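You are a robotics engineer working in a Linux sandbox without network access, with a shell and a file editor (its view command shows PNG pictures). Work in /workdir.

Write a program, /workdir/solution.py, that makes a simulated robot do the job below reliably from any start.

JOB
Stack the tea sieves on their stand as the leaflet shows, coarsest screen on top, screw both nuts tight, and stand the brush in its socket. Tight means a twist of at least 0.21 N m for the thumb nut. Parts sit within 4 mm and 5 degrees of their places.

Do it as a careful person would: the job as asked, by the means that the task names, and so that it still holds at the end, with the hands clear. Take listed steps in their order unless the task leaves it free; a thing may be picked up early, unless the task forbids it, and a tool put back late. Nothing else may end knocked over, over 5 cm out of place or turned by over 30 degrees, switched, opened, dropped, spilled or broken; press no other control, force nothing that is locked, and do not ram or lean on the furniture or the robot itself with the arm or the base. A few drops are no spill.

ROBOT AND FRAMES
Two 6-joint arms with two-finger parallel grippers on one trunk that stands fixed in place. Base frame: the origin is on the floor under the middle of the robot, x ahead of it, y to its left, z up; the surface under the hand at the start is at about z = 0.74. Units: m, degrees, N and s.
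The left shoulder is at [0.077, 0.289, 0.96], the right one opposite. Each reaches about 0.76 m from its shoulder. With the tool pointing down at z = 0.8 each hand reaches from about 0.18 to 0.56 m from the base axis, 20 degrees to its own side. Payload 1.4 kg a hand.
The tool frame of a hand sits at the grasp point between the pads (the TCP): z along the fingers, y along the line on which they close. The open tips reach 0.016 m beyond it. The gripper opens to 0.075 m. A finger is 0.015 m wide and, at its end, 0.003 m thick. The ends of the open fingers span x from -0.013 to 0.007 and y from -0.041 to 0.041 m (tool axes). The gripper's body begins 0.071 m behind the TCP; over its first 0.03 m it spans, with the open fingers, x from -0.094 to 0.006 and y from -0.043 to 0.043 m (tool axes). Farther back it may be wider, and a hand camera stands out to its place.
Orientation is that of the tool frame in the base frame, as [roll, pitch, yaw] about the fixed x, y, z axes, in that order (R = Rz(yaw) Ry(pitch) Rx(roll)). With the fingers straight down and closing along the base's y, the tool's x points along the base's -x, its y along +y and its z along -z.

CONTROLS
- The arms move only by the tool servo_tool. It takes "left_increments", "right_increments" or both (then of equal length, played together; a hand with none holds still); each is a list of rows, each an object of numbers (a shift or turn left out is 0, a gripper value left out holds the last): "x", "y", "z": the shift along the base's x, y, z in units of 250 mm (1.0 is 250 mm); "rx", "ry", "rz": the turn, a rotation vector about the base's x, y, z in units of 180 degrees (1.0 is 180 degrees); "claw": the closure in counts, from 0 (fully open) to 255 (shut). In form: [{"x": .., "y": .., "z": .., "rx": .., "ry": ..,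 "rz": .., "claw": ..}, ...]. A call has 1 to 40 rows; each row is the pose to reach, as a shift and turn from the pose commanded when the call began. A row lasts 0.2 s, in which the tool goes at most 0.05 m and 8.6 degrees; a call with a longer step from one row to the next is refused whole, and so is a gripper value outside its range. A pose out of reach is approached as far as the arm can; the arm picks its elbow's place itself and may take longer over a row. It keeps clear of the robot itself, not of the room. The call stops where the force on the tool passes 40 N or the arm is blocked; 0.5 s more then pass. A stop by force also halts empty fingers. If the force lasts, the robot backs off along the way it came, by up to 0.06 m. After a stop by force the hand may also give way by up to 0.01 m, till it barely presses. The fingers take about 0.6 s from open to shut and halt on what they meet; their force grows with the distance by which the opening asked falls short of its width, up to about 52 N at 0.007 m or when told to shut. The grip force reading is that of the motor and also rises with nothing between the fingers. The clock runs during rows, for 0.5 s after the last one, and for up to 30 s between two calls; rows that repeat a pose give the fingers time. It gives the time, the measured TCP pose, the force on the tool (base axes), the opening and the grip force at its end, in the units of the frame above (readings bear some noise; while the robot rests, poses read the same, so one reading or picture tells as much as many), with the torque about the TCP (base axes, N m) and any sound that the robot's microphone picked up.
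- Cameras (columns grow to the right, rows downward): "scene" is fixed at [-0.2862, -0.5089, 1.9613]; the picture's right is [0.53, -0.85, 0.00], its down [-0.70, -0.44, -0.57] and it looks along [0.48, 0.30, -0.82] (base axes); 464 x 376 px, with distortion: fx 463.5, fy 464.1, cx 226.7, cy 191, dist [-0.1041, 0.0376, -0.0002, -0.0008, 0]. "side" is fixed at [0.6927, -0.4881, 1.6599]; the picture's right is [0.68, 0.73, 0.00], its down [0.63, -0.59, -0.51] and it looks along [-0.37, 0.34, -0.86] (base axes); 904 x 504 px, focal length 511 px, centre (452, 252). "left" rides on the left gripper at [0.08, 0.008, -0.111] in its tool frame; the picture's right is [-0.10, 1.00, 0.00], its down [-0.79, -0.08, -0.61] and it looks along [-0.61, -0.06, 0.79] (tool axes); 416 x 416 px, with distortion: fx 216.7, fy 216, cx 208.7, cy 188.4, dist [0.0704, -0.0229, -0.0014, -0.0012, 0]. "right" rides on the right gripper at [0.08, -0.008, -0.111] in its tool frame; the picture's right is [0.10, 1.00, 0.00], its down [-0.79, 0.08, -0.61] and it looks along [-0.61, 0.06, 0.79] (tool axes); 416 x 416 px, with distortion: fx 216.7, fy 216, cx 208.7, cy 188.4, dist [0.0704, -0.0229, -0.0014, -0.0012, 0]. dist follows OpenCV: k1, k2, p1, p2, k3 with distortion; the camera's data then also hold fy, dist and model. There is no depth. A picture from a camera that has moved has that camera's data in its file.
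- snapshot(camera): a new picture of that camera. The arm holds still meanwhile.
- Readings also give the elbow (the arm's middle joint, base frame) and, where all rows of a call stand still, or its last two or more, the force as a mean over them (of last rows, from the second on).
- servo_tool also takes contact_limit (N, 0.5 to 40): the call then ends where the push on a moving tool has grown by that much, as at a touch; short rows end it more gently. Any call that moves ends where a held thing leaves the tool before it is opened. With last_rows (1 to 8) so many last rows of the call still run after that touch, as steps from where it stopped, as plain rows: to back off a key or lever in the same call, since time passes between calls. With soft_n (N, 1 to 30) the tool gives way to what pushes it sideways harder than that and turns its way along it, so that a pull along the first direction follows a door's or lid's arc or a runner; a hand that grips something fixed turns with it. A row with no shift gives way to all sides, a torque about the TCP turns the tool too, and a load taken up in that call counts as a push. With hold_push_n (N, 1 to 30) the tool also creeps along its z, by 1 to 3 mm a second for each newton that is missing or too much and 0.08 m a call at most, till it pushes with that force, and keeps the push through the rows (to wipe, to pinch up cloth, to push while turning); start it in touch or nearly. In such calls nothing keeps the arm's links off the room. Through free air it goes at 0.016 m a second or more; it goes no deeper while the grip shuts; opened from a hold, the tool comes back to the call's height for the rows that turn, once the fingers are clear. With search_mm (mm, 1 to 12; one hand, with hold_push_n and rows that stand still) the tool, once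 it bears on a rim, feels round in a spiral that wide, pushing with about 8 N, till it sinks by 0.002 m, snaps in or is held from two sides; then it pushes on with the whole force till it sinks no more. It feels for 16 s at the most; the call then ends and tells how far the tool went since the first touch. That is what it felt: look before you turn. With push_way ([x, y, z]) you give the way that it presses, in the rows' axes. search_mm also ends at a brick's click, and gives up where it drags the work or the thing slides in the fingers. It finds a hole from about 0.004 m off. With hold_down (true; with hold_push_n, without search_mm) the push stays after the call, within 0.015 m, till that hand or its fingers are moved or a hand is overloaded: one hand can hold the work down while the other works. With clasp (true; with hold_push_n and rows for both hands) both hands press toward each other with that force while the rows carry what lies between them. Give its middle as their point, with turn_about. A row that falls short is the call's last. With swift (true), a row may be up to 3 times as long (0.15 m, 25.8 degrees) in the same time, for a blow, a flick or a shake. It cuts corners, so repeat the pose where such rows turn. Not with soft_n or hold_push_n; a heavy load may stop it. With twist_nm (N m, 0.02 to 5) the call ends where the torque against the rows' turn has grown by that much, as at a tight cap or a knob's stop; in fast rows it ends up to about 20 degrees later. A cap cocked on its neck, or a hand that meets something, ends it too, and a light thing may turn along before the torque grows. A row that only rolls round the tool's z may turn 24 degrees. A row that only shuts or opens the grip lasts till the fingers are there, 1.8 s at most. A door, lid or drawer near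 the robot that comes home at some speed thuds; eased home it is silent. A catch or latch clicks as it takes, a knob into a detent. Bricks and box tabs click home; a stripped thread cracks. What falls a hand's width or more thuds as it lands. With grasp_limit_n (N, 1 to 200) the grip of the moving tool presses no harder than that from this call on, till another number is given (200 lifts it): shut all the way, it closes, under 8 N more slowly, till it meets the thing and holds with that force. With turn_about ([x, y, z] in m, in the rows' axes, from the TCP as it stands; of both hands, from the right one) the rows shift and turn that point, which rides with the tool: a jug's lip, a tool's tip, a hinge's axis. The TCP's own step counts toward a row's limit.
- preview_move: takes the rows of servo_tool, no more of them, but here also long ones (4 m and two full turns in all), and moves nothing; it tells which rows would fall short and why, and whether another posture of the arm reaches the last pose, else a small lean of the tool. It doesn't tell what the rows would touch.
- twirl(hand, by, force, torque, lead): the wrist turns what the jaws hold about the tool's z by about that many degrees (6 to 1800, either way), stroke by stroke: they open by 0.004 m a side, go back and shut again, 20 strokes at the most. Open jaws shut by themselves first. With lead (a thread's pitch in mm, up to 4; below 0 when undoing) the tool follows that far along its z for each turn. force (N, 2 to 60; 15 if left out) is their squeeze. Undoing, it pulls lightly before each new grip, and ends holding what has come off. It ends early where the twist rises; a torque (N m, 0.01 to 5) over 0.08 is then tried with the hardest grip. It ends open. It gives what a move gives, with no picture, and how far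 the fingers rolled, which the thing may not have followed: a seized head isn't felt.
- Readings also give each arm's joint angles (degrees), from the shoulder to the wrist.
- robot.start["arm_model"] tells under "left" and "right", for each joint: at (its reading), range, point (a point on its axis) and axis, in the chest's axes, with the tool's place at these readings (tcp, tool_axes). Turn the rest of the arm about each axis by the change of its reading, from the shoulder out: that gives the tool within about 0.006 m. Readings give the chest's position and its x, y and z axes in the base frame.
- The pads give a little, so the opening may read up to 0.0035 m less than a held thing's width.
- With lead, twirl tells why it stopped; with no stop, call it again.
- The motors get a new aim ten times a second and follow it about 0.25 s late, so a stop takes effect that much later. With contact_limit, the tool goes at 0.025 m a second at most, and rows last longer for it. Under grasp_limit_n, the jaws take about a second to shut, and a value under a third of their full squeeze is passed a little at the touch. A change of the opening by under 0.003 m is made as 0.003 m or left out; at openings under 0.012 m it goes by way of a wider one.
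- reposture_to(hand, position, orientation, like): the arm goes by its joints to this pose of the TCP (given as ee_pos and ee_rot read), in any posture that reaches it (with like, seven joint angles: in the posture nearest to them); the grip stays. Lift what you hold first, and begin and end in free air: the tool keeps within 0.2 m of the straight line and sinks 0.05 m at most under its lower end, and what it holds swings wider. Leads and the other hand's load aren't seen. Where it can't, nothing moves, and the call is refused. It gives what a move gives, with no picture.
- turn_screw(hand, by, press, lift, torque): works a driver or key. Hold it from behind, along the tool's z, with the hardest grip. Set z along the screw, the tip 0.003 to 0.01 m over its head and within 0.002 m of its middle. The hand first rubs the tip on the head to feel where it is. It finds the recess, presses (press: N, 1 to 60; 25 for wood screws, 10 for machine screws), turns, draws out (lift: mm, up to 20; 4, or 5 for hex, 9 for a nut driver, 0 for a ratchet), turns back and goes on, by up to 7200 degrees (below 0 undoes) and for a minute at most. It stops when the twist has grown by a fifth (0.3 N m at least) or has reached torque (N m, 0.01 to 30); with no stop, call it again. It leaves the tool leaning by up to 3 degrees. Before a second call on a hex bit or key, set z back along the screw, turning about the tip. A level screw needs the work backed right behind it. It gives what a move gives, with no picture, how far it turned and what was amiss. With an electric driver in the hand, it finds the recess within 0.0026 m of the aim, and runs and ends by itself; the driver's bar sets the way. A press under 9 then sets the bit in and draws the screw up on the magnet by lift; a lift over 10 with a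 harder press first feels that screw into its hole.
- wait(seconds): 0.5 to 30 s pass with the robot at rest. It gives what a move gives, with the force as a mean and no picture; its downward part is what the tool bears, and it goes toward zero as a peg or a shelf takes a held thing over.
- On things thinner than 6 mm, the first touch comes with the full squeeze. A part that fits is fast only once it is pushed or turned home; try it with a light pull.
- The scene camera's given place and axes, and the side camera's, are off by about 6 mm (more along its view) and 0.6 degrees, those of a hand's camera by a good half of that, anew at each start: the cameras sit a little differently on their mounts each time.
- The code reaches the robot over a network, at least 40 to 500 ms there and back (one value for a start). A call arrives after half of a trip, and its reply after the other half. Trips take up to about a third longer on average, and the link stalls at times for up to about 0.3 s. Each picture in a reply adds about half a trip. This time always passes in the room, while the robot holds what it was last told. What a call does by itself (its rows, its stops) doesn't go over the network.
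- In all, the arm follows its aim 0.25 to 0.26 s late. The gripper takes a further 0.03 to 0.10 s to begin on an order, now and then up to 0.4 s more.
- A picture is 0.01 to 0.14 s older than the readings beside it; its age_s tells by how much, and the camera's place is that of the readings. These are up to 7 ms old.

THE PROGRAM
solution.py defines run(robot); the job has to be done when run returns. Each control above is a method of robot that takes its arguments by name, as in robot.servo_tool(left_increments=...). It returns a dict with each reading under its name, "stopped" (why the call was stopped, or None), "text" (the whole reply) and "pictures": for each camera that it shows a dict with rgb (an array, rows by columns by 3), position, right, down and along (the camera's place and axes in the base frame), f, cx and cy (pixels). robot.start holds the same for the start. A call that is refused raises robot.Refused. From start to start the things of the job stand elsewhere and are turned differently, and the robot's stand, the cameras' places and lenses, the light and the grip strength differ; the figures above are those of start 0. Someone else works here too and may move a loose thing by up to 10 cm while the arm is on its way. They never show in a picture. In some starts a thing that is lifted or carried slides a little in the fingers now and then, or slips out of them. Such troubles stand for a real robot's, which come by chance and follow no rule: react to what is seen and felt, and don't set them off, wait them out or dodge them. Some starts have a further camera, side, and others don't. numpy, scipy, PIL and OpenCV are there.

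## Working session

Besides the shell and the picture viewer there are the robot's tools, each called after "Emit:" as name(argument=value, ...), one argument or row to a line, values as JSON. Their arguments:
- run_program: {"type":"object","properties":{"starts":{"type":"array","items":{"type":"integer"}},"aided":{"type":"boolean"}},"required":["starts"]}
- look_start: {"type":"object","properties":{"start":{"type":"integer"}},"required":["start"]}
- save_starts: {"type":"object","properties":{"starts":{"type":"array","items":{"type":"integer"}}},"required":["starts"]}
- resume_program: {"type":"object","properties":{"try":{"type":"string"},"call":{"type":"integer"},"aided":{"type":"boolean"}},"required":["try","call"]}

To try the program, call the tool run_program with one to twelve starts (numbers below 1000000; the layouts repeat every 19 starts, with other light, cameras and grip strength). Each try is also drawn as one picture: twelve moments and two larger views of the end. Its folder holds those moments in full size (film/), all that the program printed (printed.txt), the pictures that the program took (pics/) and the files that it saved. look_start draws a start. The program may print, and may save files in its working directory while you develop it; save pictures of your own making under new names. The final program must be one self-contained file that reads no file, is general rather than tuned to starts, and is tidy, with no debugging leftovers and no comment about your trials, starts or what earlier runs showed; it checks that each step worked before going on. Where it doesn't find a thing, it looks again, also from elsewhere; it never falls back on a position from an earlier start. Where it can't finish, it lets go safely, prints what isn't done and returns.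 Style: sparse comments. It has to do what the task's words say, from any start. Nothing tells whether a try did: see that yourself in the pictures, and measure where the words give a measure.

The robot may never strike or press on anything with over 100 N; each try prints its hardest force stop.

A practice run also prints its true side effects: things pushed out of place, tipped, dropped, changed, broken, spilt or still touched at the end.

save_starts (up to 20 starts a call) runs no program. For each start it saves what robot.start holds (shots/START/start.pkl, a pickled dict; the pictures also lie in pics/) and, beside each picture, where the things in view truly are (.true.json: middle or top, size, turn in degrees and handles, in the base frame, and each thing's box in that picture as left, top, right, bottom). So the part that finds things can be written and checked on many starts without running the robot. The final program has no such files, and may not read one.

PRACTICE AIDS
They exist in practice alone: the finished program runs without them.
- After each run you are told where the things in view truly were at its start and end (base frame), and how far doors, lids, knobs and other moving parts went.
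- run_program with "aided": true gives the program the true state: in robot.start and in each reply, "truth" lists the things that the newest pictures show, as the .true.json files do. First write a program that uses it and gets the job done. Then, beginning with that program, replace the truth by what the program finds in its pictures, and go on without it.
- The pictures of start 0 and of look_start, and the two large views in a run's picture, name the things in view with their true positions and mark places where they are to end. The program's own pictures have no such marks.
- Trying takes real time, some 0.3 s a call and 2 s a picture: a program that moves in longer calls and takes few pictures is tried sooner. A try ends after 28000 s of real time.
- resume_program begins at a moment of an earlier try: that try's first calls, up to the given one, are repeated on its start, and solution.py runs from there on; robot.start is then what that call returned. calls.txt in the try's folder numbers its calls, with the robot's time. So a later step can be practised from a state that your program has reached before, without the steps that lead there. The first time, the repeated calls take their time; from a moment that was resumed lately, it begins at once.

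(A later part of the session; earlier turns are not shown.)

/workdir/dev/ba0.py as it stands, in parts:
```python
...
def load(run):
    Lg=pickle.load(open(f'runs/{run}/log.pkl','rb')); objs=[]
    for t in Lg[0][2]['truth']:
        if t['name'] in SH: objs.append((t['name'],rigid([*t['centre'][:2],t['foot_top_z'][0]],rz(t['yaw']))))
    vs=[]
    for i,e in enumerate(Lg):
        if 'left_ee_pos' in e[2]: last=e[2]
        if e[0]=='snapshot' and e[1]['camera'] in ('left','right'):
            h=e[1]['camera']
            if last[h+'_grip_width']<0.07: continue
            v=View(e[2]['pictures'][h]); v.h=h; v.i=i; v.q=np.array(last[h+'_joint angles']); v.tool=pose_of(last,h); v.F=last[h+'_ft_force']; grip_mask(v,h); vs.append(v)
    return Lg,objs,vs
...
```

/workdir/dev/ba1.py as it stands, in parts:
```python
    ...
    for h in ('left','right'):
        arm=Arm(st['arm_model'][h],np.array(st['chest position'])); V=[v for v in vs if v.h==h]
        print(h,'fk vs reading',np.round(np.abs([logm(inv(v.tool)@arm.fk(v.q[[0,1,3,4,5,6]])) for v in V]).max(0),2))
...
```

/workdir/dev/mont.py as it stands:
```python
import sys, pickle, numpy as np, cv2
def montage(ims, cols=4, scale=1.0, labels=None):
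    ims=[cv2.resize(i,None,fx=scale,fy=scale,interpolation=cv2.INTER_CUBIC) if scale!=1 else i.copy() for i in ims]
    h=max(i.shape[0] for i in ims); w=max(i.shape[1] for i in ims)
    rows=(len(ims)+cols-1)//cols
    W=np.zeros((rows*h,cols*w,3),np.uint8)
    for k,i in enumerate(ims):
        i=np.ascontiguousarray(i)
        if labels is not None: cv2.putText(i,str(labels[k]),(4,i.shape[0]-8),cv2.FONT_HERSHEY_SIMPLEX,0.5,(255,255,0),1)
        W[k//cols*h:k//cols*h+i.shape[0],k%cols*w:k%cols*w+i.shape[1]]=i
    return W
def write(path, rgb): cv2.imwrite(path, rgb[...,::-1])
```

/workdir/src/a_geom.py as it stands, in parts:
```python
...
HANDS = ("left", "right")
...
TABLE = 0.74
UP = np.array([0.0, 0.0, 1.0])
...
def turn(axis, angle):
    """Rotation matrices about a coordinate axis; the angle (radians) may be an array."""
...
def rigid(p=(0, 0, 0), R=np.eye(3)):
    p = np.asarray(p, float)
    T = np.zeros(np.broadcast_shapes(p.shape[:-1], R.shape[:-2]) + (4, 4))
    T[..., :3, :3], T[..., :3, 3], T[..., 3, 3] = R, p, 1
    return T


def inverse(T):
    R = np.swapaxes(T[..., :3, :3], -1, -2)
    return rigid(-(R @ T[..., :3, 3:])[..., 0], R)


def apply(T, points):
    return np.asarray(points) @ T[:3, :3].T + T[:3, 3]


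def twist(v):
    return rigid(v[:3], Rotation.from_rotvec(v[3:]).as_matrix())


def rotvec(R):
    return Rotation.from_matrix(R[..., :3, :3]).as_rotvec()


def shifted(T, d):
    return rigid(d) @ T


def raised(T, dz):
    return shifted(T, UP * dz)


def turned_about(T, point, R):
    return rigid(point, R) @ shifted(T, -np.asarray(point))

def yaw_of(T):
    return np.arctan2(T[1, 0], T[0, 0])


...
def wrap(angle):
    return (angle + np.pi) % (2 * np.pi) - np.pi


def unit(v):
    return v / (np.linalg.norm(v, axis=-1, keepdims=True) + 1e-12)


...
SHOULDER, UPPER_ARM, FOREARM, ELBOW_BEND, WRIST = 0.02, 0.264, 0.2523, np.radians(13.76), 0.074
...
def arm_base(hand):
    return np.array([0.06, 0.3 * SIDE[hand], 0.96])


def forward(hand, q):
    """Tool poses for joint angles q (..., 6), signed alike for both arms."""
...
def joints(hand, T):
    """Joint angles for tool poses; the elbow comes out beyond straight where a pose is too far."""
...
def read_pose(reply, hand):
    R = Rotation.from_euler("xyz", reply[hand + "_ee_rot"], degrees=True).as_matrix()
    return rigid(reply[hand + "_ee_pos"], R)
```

View /workdir/tmp/a.png

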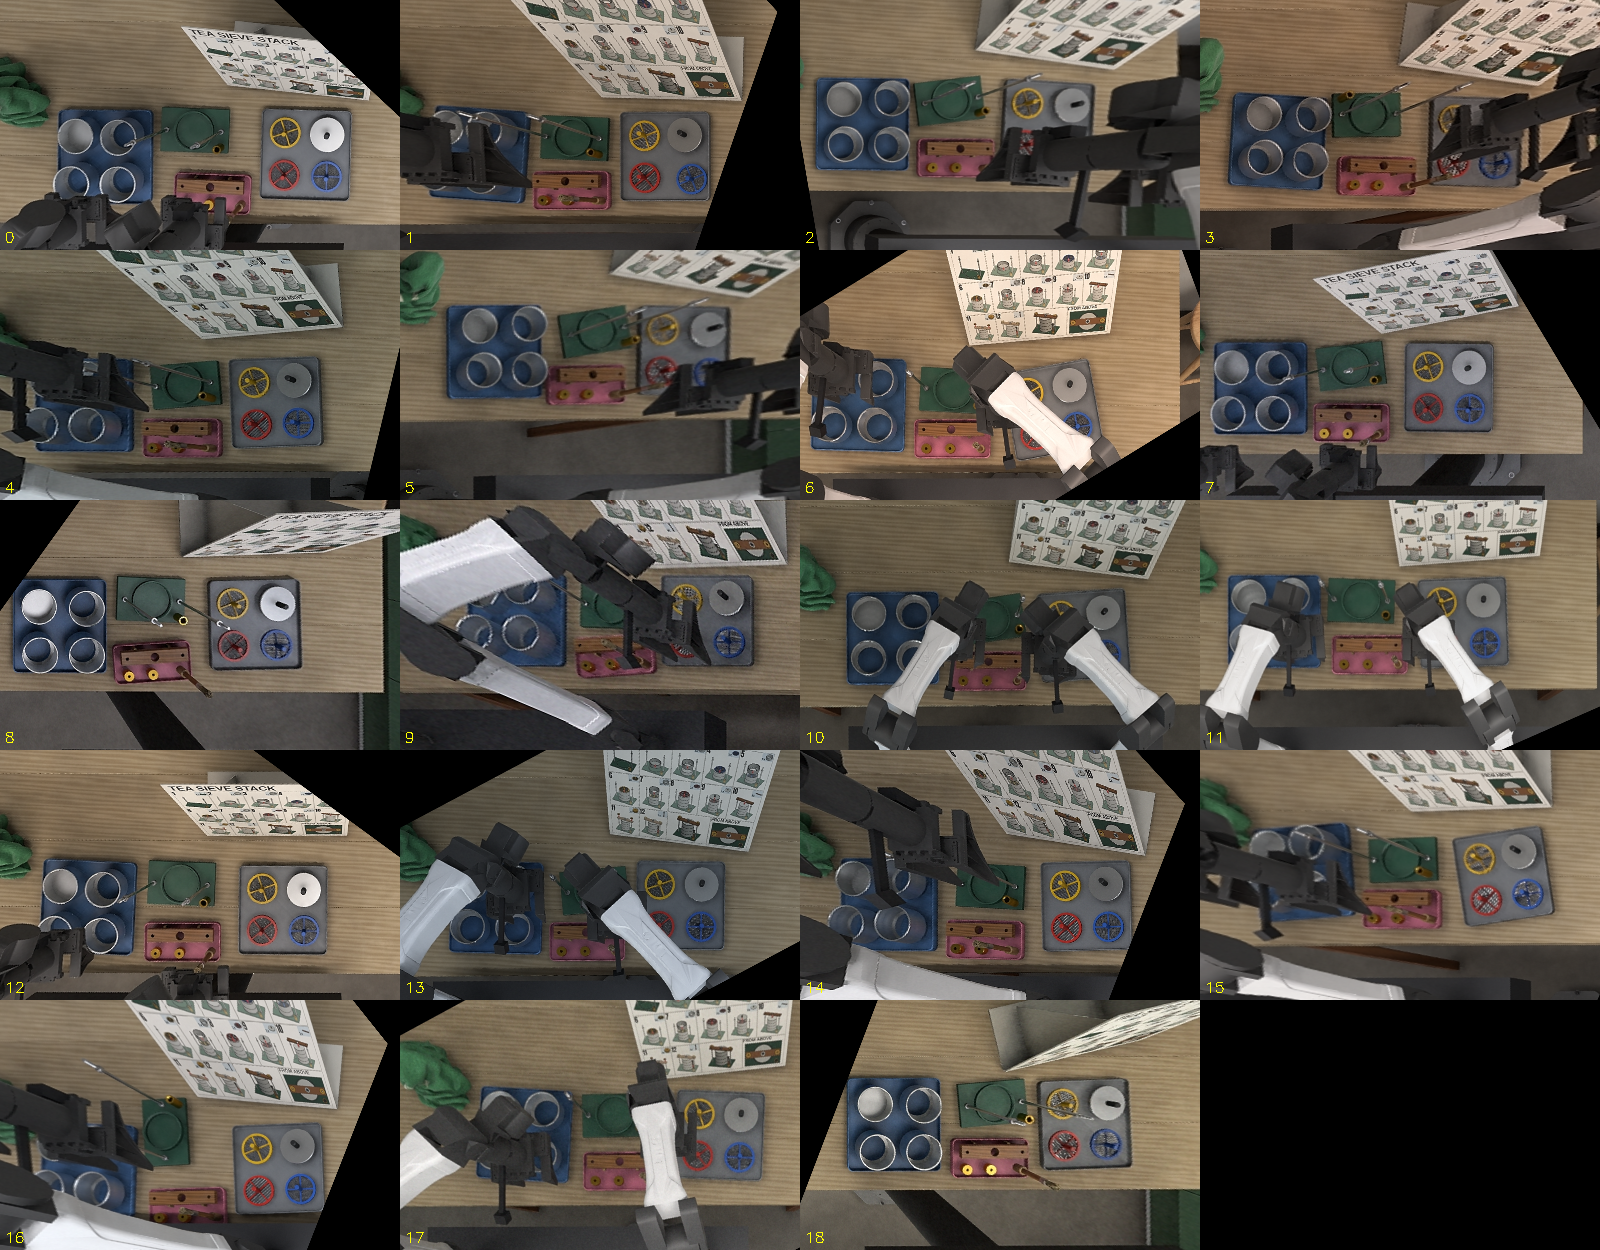

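```bash
cd /workdir; cat > src/b_shapes.py <<'EOF'


# ---------------------------------------------------------------- shapes
# A part's origin is the middle of its underside. An edge's colour is its Lab step from outside to inside.

LIGHT, DARK, ANY = (1, 0, 0), (-1, 0, 0), (0, 0, 0)
GREEN, BRASS, WOOD = (0, -1, -0.5), (0.3, 0.3, 1), (0, -0.5, 1)
NEAR, FAR = 1, -1
STUDS = np.array([[0.08, 0.0], [-0.08, 0.0]])
SOCKET = np.array([0.078, -0.0465])


class Circle:
    def __init__(self, z, r, colour, facing=0, at=(0, 0)):
        self.centre, self.r, self.colour, self.facing = np.array([*at, z]), r, colour, facing

    def marks(self, eye, spacing):
        """Points on the edge, with the ways along it and out of it."""
        a = np.linspace(0, 2 * np.pi, max(12, int(2 * np.pi * self.r / spacing)), endpoint=False)
        out = np.stack([np.cos(a), np.sin(a), 0 * a], -1)
        return self.centre + self.r * out, np.cross(UP, out), out


class Flanks:
    facing = 0

    def __init__(self, low, high, r, colour, at=(0, 0)):
        self.low, self.high, self.r, self.colour, self.at = low, high, r, colour, np.array([*at, 0])

    def marks(self, eye, spacing):
        d = eye - self.at
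        away = np.hypot(d[0], d[1])
        n = max(2, int((self.high - self.low) / spacing * away / np.hypot(away, d[2] - self.high)))
        a = np.arctan2(d[1], d[0]) + np.repeat([1, -1], n) * np.arccos(min(self.r / away, 1))
        out = np.stack([np.cos(a), np.sin(a), 0 * a], -1)
        z = np.tile(self.low + (np.arange(n) + 0.5) / n * (self.high - self.low), 2)
        return self.at + self.r * out + z[:, None] * UP, np.tile(UP, (2 * n, 1)), out


class Line:
    def __init__(self, a, b, out, colour, facing=0):
        self.a, self.b, self.out, self.colour, self.facing = np.array(a), np.array(b), out, colour, facing

    def marks(self, eye, spacing):
        n = max(2, int(np.linalg.norm(self.b - self.a) / spacing))
        u = (np.arange(n)[:, None] + 0.5) / n
        return self.a + u * (self.b - self.a), np.tile(unit(self.b - self.a), (n, 1)), np.tile(self.out, (n, 1))


def rectangle(a, b, z, colour, facing=0, corner=0.003):
    return [edge for s in (1, -1) for edge in (
        Line((s * a, corner - b, z), (s * a, b - corner, z), (s, 0, 0), colour, facing),
        Line((corner - a, s * b, z), (a - corner, s * b, z), (0, s, 0), colour, facing))]


class Tube:
    def __init__(self, low, high, outer, inner=-1.0, at=(0, 0)):
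        self.low, self.high, self.outer, self.inner, self.at = low, high, outer, inner, np.array(at)

    def distance(self, p):
        r = np.hypot(p[..., 0] - self.at[0], p[..., 1] - self.at[1])
        return beyond(np.maximum(r - self.outer, self.inner - r),
                      np.maximum(p[..., 2] - self.high, self.low - p[..., 2]))

    def blocks(self, p, way, start, end, pad):
        t = (np.array([[self.low - pad], [self.high + pad]]) - p[:, 2]) / way[:, 2]
        a, b = np.maximum(t.min(0), start), np.minimum(t.max(0), end)
        q, e = p[:, :2] - self.at, way[:, :2]
        nearest = np.clip(-(q * e).sum(1) / (e * e).sum(1), a, b)
        r = np.linalg.norm(q + e * np.stack([nearest, a, b])[..., None], axis=-1)
        return (b > a) & (r[0] < self.outer + pad) & (r[1:].max(0) > self.inner - pad)


class Box:
    def __init__(self, low, high):
        self.low, self.high = np.array(low), np.array(high)

    def distance(self, p):
        d = np.maximum(p - self.high, self.low - p)
        return beyond(beyond(d[..., 0], d[..., 1]), d[..., 2])

    def blocks(self, p, way, start, end, pad):
        t = np.stack([self.low - pad - p, self.high + pad - p]) / way
        return np.minimum(t.max(0).min(1), end) > np.maximum(t.min(0).max(1), start)


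def beyond(a, b):
    return np.hypot(np.maximum(a, 0), np.maximum(b, 0)) + np.minimum(np.maximum(a, b), 0)


class Shape:
    def __init__(self, radius, height, edges, solids, rest=0.004, round_=True):
        self.radius, self.height, self.edges, self.solids = radius, height, edges, solids
        self.rest, self.round = rest, round_

    def outline(self, eye, spacing):
        """Edge points seen from eye: place, way along (the inside to its left), colour and edge number."""
        parts = []
        for k, edge in enumerate(self.edges):
            p, along, out = edge.marks(eye, spacing)
            to_eye = unit(eye - p)
            keep = (out * to_eye).sum(1) * edge.facing >= 0.05 * abs(edge.facing)
            along = along * np.where((np.cross(out, along) * to_eye).sum(1) < 0, -1, 1)[:, None]
            colour = unit(np.array(edge.colour, float))
            parts.append(np.c_[p, along, np.tile([*colour, k], (len(p), 1))][keep])
        return np.concatenate(parts)

    def hides(self, eye, p, pad):
        length = np.linalg.norm(eye - p, axis=1)
        way = (eye - p) / length[:, None] + 1e-9
        start = 0.003 if pad <= 0 else 0.002 + pad
        return np.any([np.zeros(len(p), bool)] + [s.blocks(p, way, start, length, pad) for s in self.solids], 0)


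def screen(colour):
    return Shape(0.0452, 0.024,
                 [Circle(0.0055, 0.0452, colour, FAR), Circle(0.003, 0.0452, colour, NEAR),
                  Circle(0.0055, 0.0385, -np.array(colour), NEAR), Circle(0.024, 0.0063, colour, FAR),
                  Flanks(0.008, 0.023, 0.0063, colour)],
                 [Tube(0, 0.005, 0.0452), Tube(0, 0.024, 0.0063)])


SHAPES = {
    "stand": Shape(
        0.119, 0.17,
        rectangle(0.1, 0.065, 0.0093, GREEN, FAR) + rectangle(0.0995, 0.0645, 0.004, GREEN, NEAR)
        + [Circle(0.0143, 0.0527, DARK, FAR), Flanks(0.012, 0.032, 0.0118, (0, 1, 1), SOCKET),
           Circle(0.0343, 0.0118, (0.5, 1, 1), FAR, SOCKET), Circle(0.0343, 0.0075, DARK, 0, SOCKET)]
        + [edge for at in STUDS for edge in (
            Circle(0.015, 0.0074, (1, 1, 0), 0, at), Flanks(0.02, 0.075, 0.0039, ANY, at),
            Flanks(0.075, 0.138, 0.0039, ANY, at), Circle(0.147, 0.0068, ANY, FAR, at),
            Flanks(0.152, 0.168, 0.0038, ANY, at), Circle(0.17, 0.003, ANY, FAR, at))],
        [Box((-0.1, -0.065, 0), (0.1, 0.065, 0.009)), Tube(0, 0.0343, 0.0118, 0.0075, SOCKET)]
        + [solid for at in STUDS for solid in (Tube(0, 0.17, 0.0039, at=at), Tube(0.143, 0.147, 0.0068, at=at))],
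        rest=0.0, round_=False),
    "pan": Shape(0.051, 0.03, [Circle(0.0292, 0.051, LIGHT), Circle(0.029, 0.047, DARK)],
                 [Tube(0, 0.029, 0.051, 0.047), Tube(0, 0.002, 0.051)]),
    "ring": Shape(0.051, 0.042,
                  [Circle(0.0412, 0.051, LIGHT), Circle(0.041, 0.047, DARK), Circle(0.0113, 0.0377, (-1, 0, -1))],
                  [Tube(0.007, 0.041, 0.051, 0.047), Tube(0, 0.011, 0.046, 0.038)]),
    "fine screen": screen((0, 0.4, -1)),
    "medium screen": screen((0.3, 0, 1)),
    "coarse screen": screen((0, 1, 0.6)),
    "lid": Shape(0.051, 0.034,
                 [Circle(0.011, 0.051, ANY), Flanks(0.014, 0.032, 0.0076, DARK),
                  Circle(0.0335, 0.0076, DARK, FAR), Circle(0.012, 0.0076, DARK, NEAR)],
                 [Tube(0.007, 0.011, 0.051), Tube(0, 0.011, 0.046), Tube(0.01, 0.0335, 0.0076)]),
    "bar": Shape(0.098, 0.01,
                 rectangle(0.096, 0.019, 0.01, WOOD, FAR) + rectangle(0.096, 0.019, 0.0, WOOD, NEAR)
                 + [Circle(0.01, 0.0122, (-1, 0, -1))] + [Circle(0.01, 0.0046, DARK, 0, at) for at in STUDS],
                 [Box((-0.096, -0.019, 0), (0.096, 0.019, 0.01))], rest=0.016, round_=False),
    "nut": Shape(0.0145, 0.016, [Circle(0.016, 0.0145, (0.3, -1, 1)), Circle(0.016, 0.004, DARK)],
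                 [Tube(0.006, 0.016, 0.0145), Tube(0, 0.006, 0.009)]),
    "brush": Shape(0.01, 0.101, [Flanks(0.025, 0.06, 0.0068, ANY), Flanks(0.074, 0.098, 0.01, ANY)],
                   [Tube(0, 0.07, 0.0068), Tube(0.07, 0.101, 0.01)]),
}

# A finger in the tool's frame: z, x of its back, thickness.
FINGER = np.array([[0.016, -0.003, 0.003], [0.004, -0.016, 0.005], [-0.016, -0.036, 0.008],
                   [-0.036, -0.058, 0.016], [-0.046, -0.092, 0.021]])
FINGER_FRONT, OPEN = 0.006, 0.075


def open_fingers():
    z, x = [0.0135, 0.008, 0.0, -0.01, -0.02, -0.03], [-0.0065, -0.0112, -0.0183, -0.0248, -0.0311, -0.0375]
    back = np.c_[x, np.full(6, OPEN / 2), z]
    z, y = [0.0135, 0.006, -0.004, -0.016, -0.028, -0.04], [0.0009, 0.0027, 0.0044, 0.0067, 0.0118, 0.0168]
    front = np.c_[np.full(6, FINGER_FRONT), OPEN / 2 + np.array(y), z]
    tip = np.array([[0.0027, OPEN / 2 + 0.0005, 0.016], [0.0027, OPEN / 2 + 0.002, 0.016]])
    return Shape(0.06, 0, [Line(a * (1, s, 1), b * (1, s, 1), np.multiply(out, (1, s, 1)), DARK)
                           for line, out in ((back, (-1, -1, 0)), (front, (0, 1, 0)), (tip, (0, 0, 1)))
                           for a, b in zip(line, line[1:]) for s in (1, -1)], [], round_=False)
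EOF
cat > src/c_vision.py <<'EOF'


# ---------------------------------------------------------------- pictures

MARK_SPACING = 4.0
RANDOM = np.random.default_rng(0)


def camera_pose(shot):
    axes = np.stack([shot["right"], shot["down"], shot["along"]], 1)
    return rigid(shot["position"], Rotation.from_matrix(axes).as_matrix())


class Picture:
    def __init__(self, shot):
        self.focal = np.array([shot["f"], shot.get("fy", shot["f"])])
        self.centre = np.array([shot["cx"], shot["cy"]])
        self.lens = np.array(shot.get("dist", np.zeros(5)), float)
        self.lab = cv2.cvtColor(np.asarray(shot["rgb"], np.float32) / 255, cv2.COLOR_RGB2Lab)
        self.smooth = cv2.GaussianBlur(self.lab, (0, 0), 0.6)
        self.clear = np.zeros(self.lab.shape[:2], np.uint8)
        self.clear[3:-3, 3:-3] = 1
        self.slopes = {}

    def project(self, p):
        z = np.maximum(p[..., 2], 0.001)
        x, y = np.clip(p[..., 0] / z, -1.6, 1.6), np.clip(p[..., 1] / z, -1.6, 1.6)
        k1, k2, p1, p2 = self.lens[:4]
        r = x * x + y * y
        g = 1 + r * (k1 + r * k2)
        return np.stack([x * g + 2 * p1 * x * y + p2 * (r + 2 * x * x),
                         y * g + p1 * (r + 2 * y * y) + 2 * p2 * x * y], -1) * self.focal + self.centre

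    def index(self, uv):
        rows, columns = self.clear.shape
        i = np.rint(uv).astype(np.int32)
        return np.clip(i[..., 1], 0, rows - 1) * columns + np.clip(i[..., 0], 0, columns - 1)

    def shows(self, p):
        return (self.clear.ravel()[self.index(self.project(p))] > 0) & (p[..., 2] > 0.03)

    def blind(self, p, pad):
        """Leaves out the hull of some points."""
        hull = cv2.convexHull(np.rint(self.project(p)).astype(np.int32))
        cv2.fillPoly(self.clear, [hull], 0)
        cv2.polylines(self.clear, [hull], True, 0, 2 * pad + 1)

    def edges_at(self, T, marks):
        """Pixels and outward normals of a part's marks at poses T in the camera's frame."""
        R = np.swapaxes(T[..., :3, :3], -1, -2)
        p = marks[:, :3] @ R + T[..., None, :3, 3]
        uv = self.project(p)
        along = unit(self.project(p + 0.0005 * marks[:, 3:6] @ R) - uv)
        return uv, np.stack([-along[..., 1], along[..., 0]], -1)

    def likeness(self, T, marks, blur):
        """How well the picture's slopes agree with a part's edges at each of the poses T."""
        if blur not in self.slopes:
            soft = cv2.GaussianBlur(self.lab, (0, 0), blur)
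            g = np.concatenate([cv2.Sobel(soft, -1, 1, 0), cv2.Sobel(soft, -1, 0, 1)], -1) * (blur * 2.5 / 8)
            g *= self.clear[..., None] / (np.linalg.norm(g, axis=-1, keepdims=True) + 7)
            self.slopes[blur] = g.reshape(-1, 6)
        uv, n = self.edges_at(T, marks)
        g, n = self.slopes[blur][self.index(uv)], n.astype(np.float32)
        inward = -(g[..., :3] * n[..., :1] + g[..., 3:] * n[..., 1:])
        fit = np.einsum("nmc,mc->nm", inward, marks[:, 6:9].astype(np.float32))
        fit *= np.abs(fit) / (np.linalg.norm(inward, axis=-1) + 0.02)
        plain = ~marks[:, 6:9].any(1)
        if plain.any():
            g, n = g[:, plain], n[:, plain]
            along = g[..., :3] * n[..., 1:] - g[..., 3:] * n[..., :1]
            fit[:, plain] = np.linalg.norm(inward[:, plain], axis=-1) - np.linalg.norm(along, axis=-1)
        number = marks[:, 9].astype(int)
        weight = np.bincount(number)[number] ** -0.5
        return fit @ (weight / weight.sum())

    def nearest_edges(self, uv, n, colours, reach):
        """Offsets along the normals to the best edge of each colour, and its strength."""
        steps = np.arange(-reach - 1, reach + 1.01, 0.5)
        line = uv[:, None] + n[:, None] * steps[:, None]
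        across = np.stack([-n[:, 1], n[:, 0]], -1)[:, None]
        profile = np.mean([cv2.remap(self.smooth, (line + across * k).astype(np.float32), None, cv2.INTER_LINEAR,
                                     borderMode=cv2.BORDER_REPLICATE) for k in (-1.2, 0, 1.2)], 0)
        step = profile[:, :-2] - profile[:, 2:]
        s = np.where(colours.any(1)[:, None], np.einsum("msc,mc->ms", step, colours), np.linalg.norm(step, axis=2))
        steps = steps[2:-2]
        peak = np.where((s[:, 1:-1] >= s[:, :-2]) & (s[:, 1:-1] >= s[:, 2:]), np.maximum(s[:, 1:-1], 0), 0)
        j, i = (peak * np.exp(-(steps / reach) ** 2)).argmax(1), np.arange(len(uv))
        a, b, c = s[i, j], s[i, j + 1], s[i, j + 2]
        return steps[j] + np.clip(0.25 * (a - c) / np.minimum(a - 2 * b + c, -1e-6), -0.5, 0.5), peak[i, j]

    def sensitivity(self, T, marks, n):
        """Pixels that each mark moves along its normal for a small twist of the part."""
        p = apply(T, marks[:, :3])
        uv = self.project(p)
        g = np.stack([((self.project(p + 1e-5 * e) - uv) * n).sum(1) for e in T[:3, :3].T], -1) / 1e-5
        return np.c_[g, np.cross(marks[:, :3], g)]


def thinned(marks, most):
    return marks[np.linspace(0, len(marks) - 1, min(most, len(marks))).astype(int)]


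def draw_twists(covariance, count):
    value, axes = np.linalg.eigh(covariance)
    return RANDOM.standard_normal((count, 6)) * np.sqrt(np.maximum(value, 0)) @ axes.T


def best_twist(picture, T, marks, covariance):
    """Searches from coarse to fine, within the covariance, for the twist that fits the part to the picture."""
    marks = thinned(marks, 110)
    A = picture.sensitivity(T, marks, picture.edges_at(T, marks)[1])
    seen = A.T @ A / len(A)
    spread = np.sqrt(np.trace(seen @ covariance))
    if spread < 0.7:
        return np.zeros(6)
    stiffness = np.linalg.inv(covariance)
    tries = np.r_[np.zeros((1, 6)), 1.3 * draw_twists(covariance, int(np.clip(40 * spread ** 2, 200, 2500)))]
    for blur in (4, 2.5, 2.5, 1.5, 1.5, 1, 1):
        if blur > max(spread, 1):
            continue
        doubt = np.einsum("ni,ij,nj->n", tries, stiffness, tries)
        best = tries[np.argsort(0.004 * doubt - picture.likeness(T @ twist(tries), marks, blur))[:12]]
        near = np.linalg.inv(stiffness + seen * 6 / blur ** 2)
        tries = np.r_[best, np.repeat(best, 25, 0) + draw_twists(near, 25 * len(best))]
    return best[0]


class Match:
    """The fit of a part's edges to a picture, as evidence on the twist from its expected pose T."""

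    def __init__(self, picture, T, covariance, marks_at, start=None):
        self.quality, self.count, self.surprise = 0.0, 0, np.inf
        marks = marks_at(T)
        if len(marks) < 10:
            return
        x = best_twist(picture, T, marks, covariance) if start is None else start
        if np.abs(x[:3]).max() > 0.001 or np.abs(x[3:]).max() > 0.02:
            marks = marks_at(T @ twist(x))
            if len(marks) < 10:
                return
        own = marks[:, 9:] == np.unique(marks[:, 9])
        bias = np.hypot(0.25, 0.00015 * picture.focal[0] / np.linalg.norm(T[:3, 3]))
        for reach in (3, 2, 2, 1.5):
            uv, n = picture.edges_at(T @ twist(x), marks)
            offset, strength = picture.nearest_edges(uv, n, marks[:, 6:9], reach)
            A = picture.sensitivity(T @ twist(x), marks, n)
            wanted, miss = offset + A @ x, offset
            for _ in range(3):
                w = np.clip(strength / 4, 0, 1) ** 2 / (1 + (miss / (0.35 * reach)) ** 2) ** 2 / 0.5 ** 2
                # Each edge may lie a little off as a whole, which caps what it can tell.
                shared = own * w[:, None]
                share = shared.T / (shared.sum(0) + bias ** -2)[:, None]
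                weighted = A.T * w - (A.T @ shared) @ share
                self.information, self.pull = weighted @ A, weighted @ wanted
                x = covariance @ np.linalg.solve(np.eye(6) + self.information @ covariance, self.pull)
                miss = wanted - A @ x
                miss = miss - own @ (share @ miss)
        self.twist, self.count, self.marks, self.miss = x, len(marks), marks, wanted - A @ x
        self.weight = w
        self.quality = float(np.mean(np.clip(strength / 2 - 0.3, 0, 1) * (np.abs(self.miss) < 1.0)))
        self.likeness = float(picture.likeness((T @ twist(x))[None], marks, 1)[0])
        self.surprise = float(x @ np.linalg.solve(covariance, x))
EOF
python - <<'EOF'
import re
s=open('/workdir/src/a_geom.py').read()
s=s.replace('''def twist(v):
    return rigid(v[:3], Rotation.from_rotvec(v[3:]).as_matrix())
''','''def twist(v):
    v = np.array(v, float)
    return rigid(v[..., :3], Rotation.from_rotvec(v[..., 3:]).as_matrix())


def untwist(T):
    return np.concatenate([T[..., :3, 3], rotvec(T)], -1)


def adjoint(T):
    R = T[:3, :3]
    return np.block([[R, np.cross(T[:3, 3], R.T).T], [np.zeros((3, 3)), R]])


def spread(mm, degrees):
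    """Covariance of a twist, from its deviations along and about each axis."""
    return np.diag(np.r_[np.broadcast_to(mm, 3) / 1000, np.radians(np.broadcast_to(degrees, 3))] ** 2 + 1e-14)
''')
open('/workdir/src/a_geom.py','w').write(s)
EOF
```

```text
(no output)
```

```bash
cd /workdir; sed -i 's/    spread = np.sqrt(np.trace(seen @ covariance))/    pixels = np.sqrt(np.trace(seen @ covariance))/; s/    if spread < 0.7:/    if pixels < 0.7:/; s/40 \* spread \*\* 2/40 * pixels ** 2/; s/if blur > max(spread, 1):/if blur > max(pixels, 1):/' src/c_vision.py
cat > src/d_world.py <<'EOF'


# ---------------------------------------------------------------- what is known of the arms and the parts

PARTS = ("stand", "pan", "ring", "ring", "ring", "fine screen", "medium screen", "coarse screen", "lid", "bar",
         "nut", "nut", "brush")
SHAPE_ERROR = spread(0.15, 0.1)
DRIFT = spread(0.7, 0.2)
JOLT = spread(4, 4)


class Frame:
    """A pose that hangs on a parent's, with six slots in the world's Kalman filter."""

    def __init__(self, world, parent=None, local=np.eye(4), covariance=spread(0, 0)):
        self.world, self.slots = world, world.allot(self, 6)
        self.hang(parent, local, covariance)

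    def hang(self, parent, local, covariance):
        self.parent, self.local = parent, local
        self.world.P[self.slots], self.world.P[:, self.slots] = 0, 0
        self.doubt(covariance)

    def doubt(self, covariance):
        self.world.P[self.slots, self.slots] += covariance

    def pose(self):
        return self.parent.pose() @ self.local if self.parent else self.local

    def place(self):
        return self.pose()[:3, 3]

    def jacobian(self):
        J = self.parent.jacobian() if self.parent else np.zeros((6, len(self.world.P)))
        J[:, self.slots] += adjoint(self.pose())
        return J

    def absorb(self, change):
        self.local = self.local @ twist(change)


class Linkage:
    """The true tool pose for a reading: joint offsets, the mount's shift and tilt, and sag."""

    def __init__(self, world, hand):
        self.world, self.hand, self.slots = world, hand, world.allot(self, 15)
        self.errors = np.r_[np.zeros(9), np.radians([0, -0.65, 0, 0.25, 0, 0.3])]
        deviation = np.r_[np.radians([0.6] * 3 + [2.8] * 3), 0.01, 0.005, 0.005, np.radians([0.4] * 3 + [0.25] * 3)]
        world.P[self.slots, self.slots] = np.diag(deviation ** 2)
        self.reading = np.eye(4)

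    def true(self, reading, e=None):
        e = self.errors if e is None else e
        q = joints(self.hand, reading)
        upper, fore, last = np.sin([q[1], q[1] + q[2] - ELBOW_BEND, q[1:4].sum()])
        q = q + e[..., :6]
        q[..., 1:4] += e[..., 12:] * (upper + 0.7 * fore, fore, last)
        base = rigid(arm_base(self.hand))
        return base @ twist(e[..., 6:12]) @ inverse(base) @ forward(self.hand, q)

    def pose(self):
        return self.true(self.reading)

    def jacobian(self):
        J = np.zeros((6, len(self.world.P)))
        moved = self.true(self.reading, self.errors + 1e-5 * np.eye(15))
        J[:, self.slots] = untwist(moved @ inverse(self.pose())).T / 1e-5
        return J

    def absorb(self, change):
        self.errors = self.errors + change


class Tool(Frame):
    def __init__(self, world, hand, start):
        super().__init__(world, Linkage(world, hand), np.eye(4), DRIFT)
        self.hand, self.opening = hand, start[hand + "_grip_width"]
        self.parent.reading = read_pose(start, hand)
        self.mount = inverse(self.parent.reading) @ camera_pose(start["pictures"][hand])
        self.camera = Frame(world, self, self.mount, spread((3, 3, 4), 0.35))
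        self.fingers = Thing(world, "fingers", open_fingers(), self)
        self.finger_looks = 0

    def read(self, reading):
        """Takes a new reading; the part of the error that no model explains fades with the way gone."""
        step = untwist(inverse(self.parent.reading) @ reading)
        self.parent.reading = reading
        keep = np.exp(-np.linalg.norm(step[:3]) / 0.06 - np.linalg.norm(step[3:]) / 0.3)
        self.local = twist(keep * untwist(self.local))
        self.world.P[self.slots] *= keep
        self.world.P[:, self.slots] *= keep
        self.doubt((1 - keep ** 2) * DRIFT)

    def reading_for(self, T):
        reading = T
        for _ in range(4):
            reading = reading @ inverse(self.parent.true(reading) @ self.local) @ T
        return reading


class Thing(Frame):
    def __init__(self, world, name, shape, parent=None):
        super().__init__(world, parent)
        self.name, self.shape, self.known, self.match = name, shape, False, None


class World:
    def __init__(self, start):
        self.P, self.owners = np.zeros((0, 0)), []
        self.tools = {hand: Tool(self, hand, start) for hand in HANDS}
        self.things = [Thing(self, name, SHAPES[name]) for name in PARTS]
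        self.stand = self.things[0]

    def allot(self, owner, size):
        self.P = np.pad(self.P, (0, size))
        self.owners.append(owner)
        return slice(len(self.P) - size, len(self.P))

    def known(self):
        return [thing for thing in self.things if thing.known]

    def picture(self, hand, shot):
        tool, picture = self.tools[hand], Picture(shot)
        tool.read(camera_pose(shot) @ inverse(tool.mount))
        picture.tool = tool
        if tool.opening > OPEN - 0.002 and tool.finger_looks < 3:
            tool.finger_looks += 1
            self.fuse(picture, tool.fingers, self.compare(picture, tool.fingers))
        to_camera = inverse(tool.camera.local)
        for side in (1, -1):
            for rows in (FINGER[:3], FINGER[2:]):
                picture.blind(apply(to_camera, [(x, side * (tool.opening / 2 + y), z) for z, back, thick in rows
                                                for x in (back, FINGER_FRONT) for y in (0, thick)]), 3)
        picture.clear[int(picture.project(apply(to_camera, [-0.07, 0, -0.046]))[1]):] = 0
        return picture

    def marks(self, picture, thing, T):
        """The marks of a thing that the camera can see if it lies at T in the camera's frame."""
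        eye = inverse(T)[:3, 3]
        marks = thing.shape.outline(eye, MARK_SPACING * np.linalg.norm(eye) / picture.focal[0])
        marks = marks[picture.shows(apply(T, marks[:, :3]))]
        if thing is picture.tool.fingers:
            return marks
        marks = marks[~thing.shape.hides(eye, marks[:, :3], -0.0004)]
        camera = picture.tool.camera.pose()
        for other in self.known():
            if other is not thing and len(marks):
                back = inverse(other.pose()) @ camera
                marks = marks[~other.shape.hides(back[:3, 3], apply(back @ T, marks[:, :3]), 0.001)]
        return marks

    def relation(self, picture, thing):
        camera, T = picture.tool.camera, thing.pose()
        return inverse(camera.pose()) @ T, adjoint(inverse(T)) @ (thing.jacobian() - camera.jacobian())

    def compare(self, picture, thing, more=0.0):
        T, H = self.relation(picture, thing)
        return Match(picture, T, H @ self.P @ H.T + SHAPE_ERROR + more, lambda T: self.marks(picture, thing, T))

    def fuse(self, picture, thing, match):
        if match.count == 0:
            return
        H = self.relation(picture, thing)[1]
        shared = self.P @ H.T
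        gain = shared @ np.linalg.inv(np.eye(6) + match.information @ (H @ shared + SHAPE_ERROR))
        change = gain @ match.pull
        self.P = self.P - gain @ match.information @ shared.T
        self.P = (self.P + self.P.T) / 2
        for owner in self.owners:
            owner.absorb(change[owner.slots])

    def track(self, picture):
        """Fits all known things in the picture, the best shown first."""
        shown = {thing: len(self.marks(picture, thing, self.relation(picture, thing)[0])) for thing in self.known()}
        for thing in sorted(shown, key=shown.get, reverse=True):
            thing.match = match = self.compare(picture, thing)
            if match.quality > 0.5 and match.surprise < 30:
                self.fuse(picture, thing, match)

    def candidates(self, picture, thing, centre, reach, step=0.005):
        """The likeliest upright poses for a thing on the table within reach of a point."""
        shape, camera = thing.shape, picture.tool.camera.pose()
        grid = np.arange(-reach, reach, step)
        p = np.stack(np.meshgrid(centre[0] + grid, centre[1] + grid, TABLE + shape.rest), -1).reshape(-1, 3)
        local = apply(inverse(camera), p + UP * min(shape.height, 0.03))
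        p = p[picture.shows(local) & (np.linalg.norm(local, axis=1) < 0.5)]
        for other in self.known():
            if other is not thing:
                p = p[np.min([s.distance(apply(inverse(other.pose()), p + UP * 0.005)) for s in other.shape.solids], 0)
                      > 0.008]
        if len(p) == 0:
            return []
        away = p - camera[:3, 3]
        if shape.round:
            eye = np.array([-np.median(np.hypot(away[:, 0], away[:, 1])), 0, -away[0, 2]])
            marks = shape.outline(eye, 0.003)
            marks = marks[~shape.hides(eye, marks[:, :3], -0.0004)]
            yaw = np.arctan2(away[:, 1], away[:, 0])
        else:
            marks = Shape(0, 0, [Line(e.a, e.b, e.out, e.colour) for e in shape.edges[:4]], []).outline(UP, 0.005)
            p, yaw = np.repeat(p, 3, 0), RANDOM.uniform(0, np.pi, 3 * len(p))
        marks, x = thinned(marks, 48), np.c_[p, yaw]
        for blur, keep, jitter in ((2.5 if shape.round else 5, 150, 0.003), (2.5, 60, 0.002), (1.5, 40, 0.001), (1, 40, 0)):
            score = np.concatenate([picture.likeness(inverse(camera) @ rigid(part[:, :3], turn(2, part[:, 3])), marks, blur)
                                    for part in np.array_split(x, len(x) // 4000 + 1)])
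            order, chosen = np.argsort(-score)[:3000], []
            while len(order) and len(chosen) < 6:
                near = np.linalg.norm(x[order, :2] - x[order[0], :2], axis=1) < min(shape.radius, 0.04)
                chosen.append(order[near][:keep // 6])
                order = order[~near]
            best = [(score[i[0]], rigid(x[i[0], :3], turn(2, x[i[0], 3]))) for i in chosen]
            x = np.repeat(x[np.concatenate(chosen)], 12, 0)
            x = x + RANDOM.standard_normal(x.shape) * jitter * (1, 1, 0, 0 if shape.round else 15)
        return best
EOF
cat > build.sh <<'EOF'
#!/bin/sh
# usage: build.sh out extra...
out=$1; shift
cat src/*.py "$@" > $out
EOF
chmod +x build.sh
cat > dev/lib.py <<'EOF'
import glob,os,sys,pickle,time
sys.path.insert(0,'/workdir/dev')
from mont import montage, write
open('/workdir/tmp/_all.py','w').write(''.join(open(f).read() for f in sorted(glob.glob('/workdir/src/*.py'))))
exec(compile(open('/workdir/tmp/_all.py').read(),'/workdir/tmp/_all.py','exec'))
np.set_printoptions(precision=2,suppress=True,linewidth=170)
NAME={'sieve stand':'stand','catch pan':'pan','sieve ring':'ring','sieve lid':'lid','clamp bar':'bar','thumb nut':'nut','screen brush':'brush'}
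def truths(tr):
    return [(NAME.get(t['name'],t['name']),rigid([*t['centre'][:2],t['foot_top_z'][0]],turn(2,np.radians(t['yaw'])))) for t in tr if NAME.get(t['name'],t['name']) in SHAPES]
def overlay(w,pic,rgb,s=2,things=None,rows=280,gamma=.7):
    im=cv2.resize((255*(rgb/255)**gamma).astype(np.uint8),None,fx=s,fy=s,interpolation=cv2.INTER_CUBIC)
    cs,_=cv2.findContours(pic.clear,cv2.RETR_LIST,cv2.CHAIN_APPROX_SIMPLE)
    cv2.drawContours(im,[(c*s).astype(np.int32) for c in cs],-1,(255,0,255),1)
    for t in things or w.known():
        T=w.relation(pic,t)[0]; m=w.marks(pic,t,T)
        for p in pic.project(apply(T,m[:,:3])): cv2.circle(im,tuple(np.round(((p+.5)*s-.5)*8).astype(int)),5,(0,255,255),-1,cv2.LINE_AA,3)
    return im[:int(rows*s)]
EOF
cat > dev/t1.py <<'EOF'
exec(open('/workdir/dev/lib.py').read())
for s in sys.argv[1:]:
    L=pickle.load(open(f'runs/004_start{s}/log.pkl','rb')); w=World(L[0][2]); tr=truths(L[0][2]['truth'])
    snaps=[(e[1]['camera'],e[2]['pictures'][e[1]['camera']]) for e in L if e[0]=='snapshot']
    ims=[]
    for k in (4,5):
        h,shot=snaps[k]; t0=time.time(); pic=w.picture(h,shot)
        if k==4:
            c=w.candidates(pic,w.stand,(.5,0),.3,.007)
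            print(s,'true',tr[0][1][:2,3],np.degrees(yaw_of(tr[0][1])),[(round(a,2),T[:2,3].round(3),int(np.degrees(yaw_of(T)))) for a,T in c[:3]],round(time.time()-t0,2))
            ms=[]
            for flip in (0,np.pi):
                w.stand.hang(None,c[0][1]@rigid(R=turn(2,flip)),spread((15,15,.3),(.1,.1,5)))
                T,H=w.relation(pic,w.stand)
                m=w.compare(pic,w.stand); ms.append((m.likeness,flip,m)); print('  ',flip,round(m.quality,2),round(m.likeness,2),m.count,round(m.surprise,1))
            _,flip,m=max(ms,key=lambda a:a[0]); w.stand.hang(None,c[0][1]@rigid(R=turn(2,flip)),spread((15,15,.3),(.1,.1,5))); w.stand.known=True; w.fuse(pic,w.stand,m)
        else:
            w.track(pic); m=w.stand.match;  print('   r',round(m.quality,2),round(m.likeness,2),m.count,round(m.surprise,1))
        print('   ',(w.stand.place()-tr[0][1][:3,3])*1e3,round(np.degrees(wrap(yaw_of(w.stand.pose())-yaw_of(tr[0][1]))),1),round(time.time()-t0,2))
        ims.append(overlay(w,pic,shot['rgb'],1))
    globals().setdefault('IM',[]).extend(ims)
write('tmp/a.png',montage(IM,4))
EOF
OMP_NUM_THREADS=1 python dev/t1.py 0 2 3 5 8 9 16 17
```

```text
0 true [0.46 0.01] -92.0 [(np.float64(0.21), array([0.45, 0.03]), 90), (np.float64(0.16), array([0.49, 0.06]), 178), (np.float64(0.1), array([ 0.45, -0.02]), 86)] 0.41
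   0 0.86 0.32 190 6.1
   3.141592653589793 0.96 0.39 188 6.1
    [8.95 4.92 0.01] 0.8 0.69
   r 0.9 0.37 173 1.0
    [6.79 2.3  0.  ] 1.2 0.21
2 true [0.56 0.16] -83.0 [(np.float64(0.28), array([0.54, 0.16]), 103), (np.float64(0.16), array([0.57, 0.2 ]), 13), (np.float64(0.13), array([0.49, 0.19]), 12)] 0.21
   0 0.88 0.32 168 2.8
   3.141592653589793 0.96 0.38 177 2.6
    [-4.5  17.21  0.  ] 4.7 0.46
   r 0.87 0.37 113 3.8
    [-3.99 10.16 -0.  ] 3.3 0.22
3 true [0.51 0.1 ] 91.0 [(np.float64(0.36), array([0.52, 0.1 ]), 89), (np.float64(0.2), array([0.56, 0.13]), 179), (np.float64(0.17), array([0.53, 0.06]), 91)] 0.22
   0 0.9 0.37 182 1.5
   3.141592653589793 0.81 0.31 193 1.4
    [ 0.7  -4.92  0.  ] -1.1 0.47
   r 0.94 0.37 104 2.3
    [-1.93 -2.87  0.01] -1.0 0.2
5 true [0.59 0.02] -82.0 [(np.float64(0.3), array([0.59, 0.03]), 100), (np.float64(0.13), array([0.58, 0.07]), 99), (np.float64(0.12), array([ 0.57, -0.06]), 58)] 0.2
   0 0.83 0.3 166 0.4
   3.141592653589793 0.98 0.38 164 0.4
    [4.07 6.47 0.  ] 1.7 0.4
   r 0.94 0.37 186 1.5
    [ 0.28  3.56 -0.  ] 1.8 0.2
8 true [0.56 0.15] -92.0 [(np.float64(0.17), array([0.56, 0.17]), 86), (np.float64(0.16), array([0.56, 0.13]), 85), (np.float64(0.1), array([0.52, 0.19]), 175)] 0.19
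   0 0.88 0.31 198 2.2
   3.141592653589793 0.95 0.38 205 2.2
    [3.34 4.5  0.01] -0.7 0.39
   r 0.88 0.36 111 0.7
    [ 3.38  4.87 -0.  ] 0.1 0.23
9 true [ 0.53 -0.06] -91.0 [(np.float64(0.29), array([ 0.53, -0.08]), 86), (np.float64(0.18), array([ 0.57, -0.04]), 176), (np.float64(0.14), array([ 0.5 , -0.04]), 176)] 0.21
   0 0.83 0.28 136 0.8
   3.141592653589793 0.95 0.34 119 0.8
    [-3.32 -7.25  0.  ] -1.9 0.43
   r 0.92 0.4 189 5.8
    [-2.98  0.27  0.  ] -0.3 0.23
16 true [0.45 0.1 ] 3.0000000000000004 [(np.float64(0.26), array([0.45, 0.1 ]), -176), (np.float64(0.16), array([0.48, 0.07]), 94), (np.float64(0.15), array([0.41, 0.06]), 93)] 0.22
   0 0.76 0.34 176 1.8
   3.141592653589793 0.91 0.39 179 1.6
    [3.23 3.35 0.  ] 1.2 0.48
   r 0.94 0.34 176 0.8
    [2.57 1.45 0.01] 0.4 0.25
17 true [ 0.5  -0.04] -89.0 [(np.float64(0.24), array([ 0.49, -0.03]), 89), (np.float64(0.16), array([0.49, 0.01]), 87), (np.float64(0.11), array([ 0.44, -0.14]), 51)] 0.21
   0 0.79 0.3 159 3.8
   3.141592653589793 0.91 0.37 162 4.5
    [ 2.11 -6.03  0.  ] -2.4 0.45
   r 0.87 0.41 192 2.1
    [-0.34 -5.62  0.  ] -1.8 0.2
```

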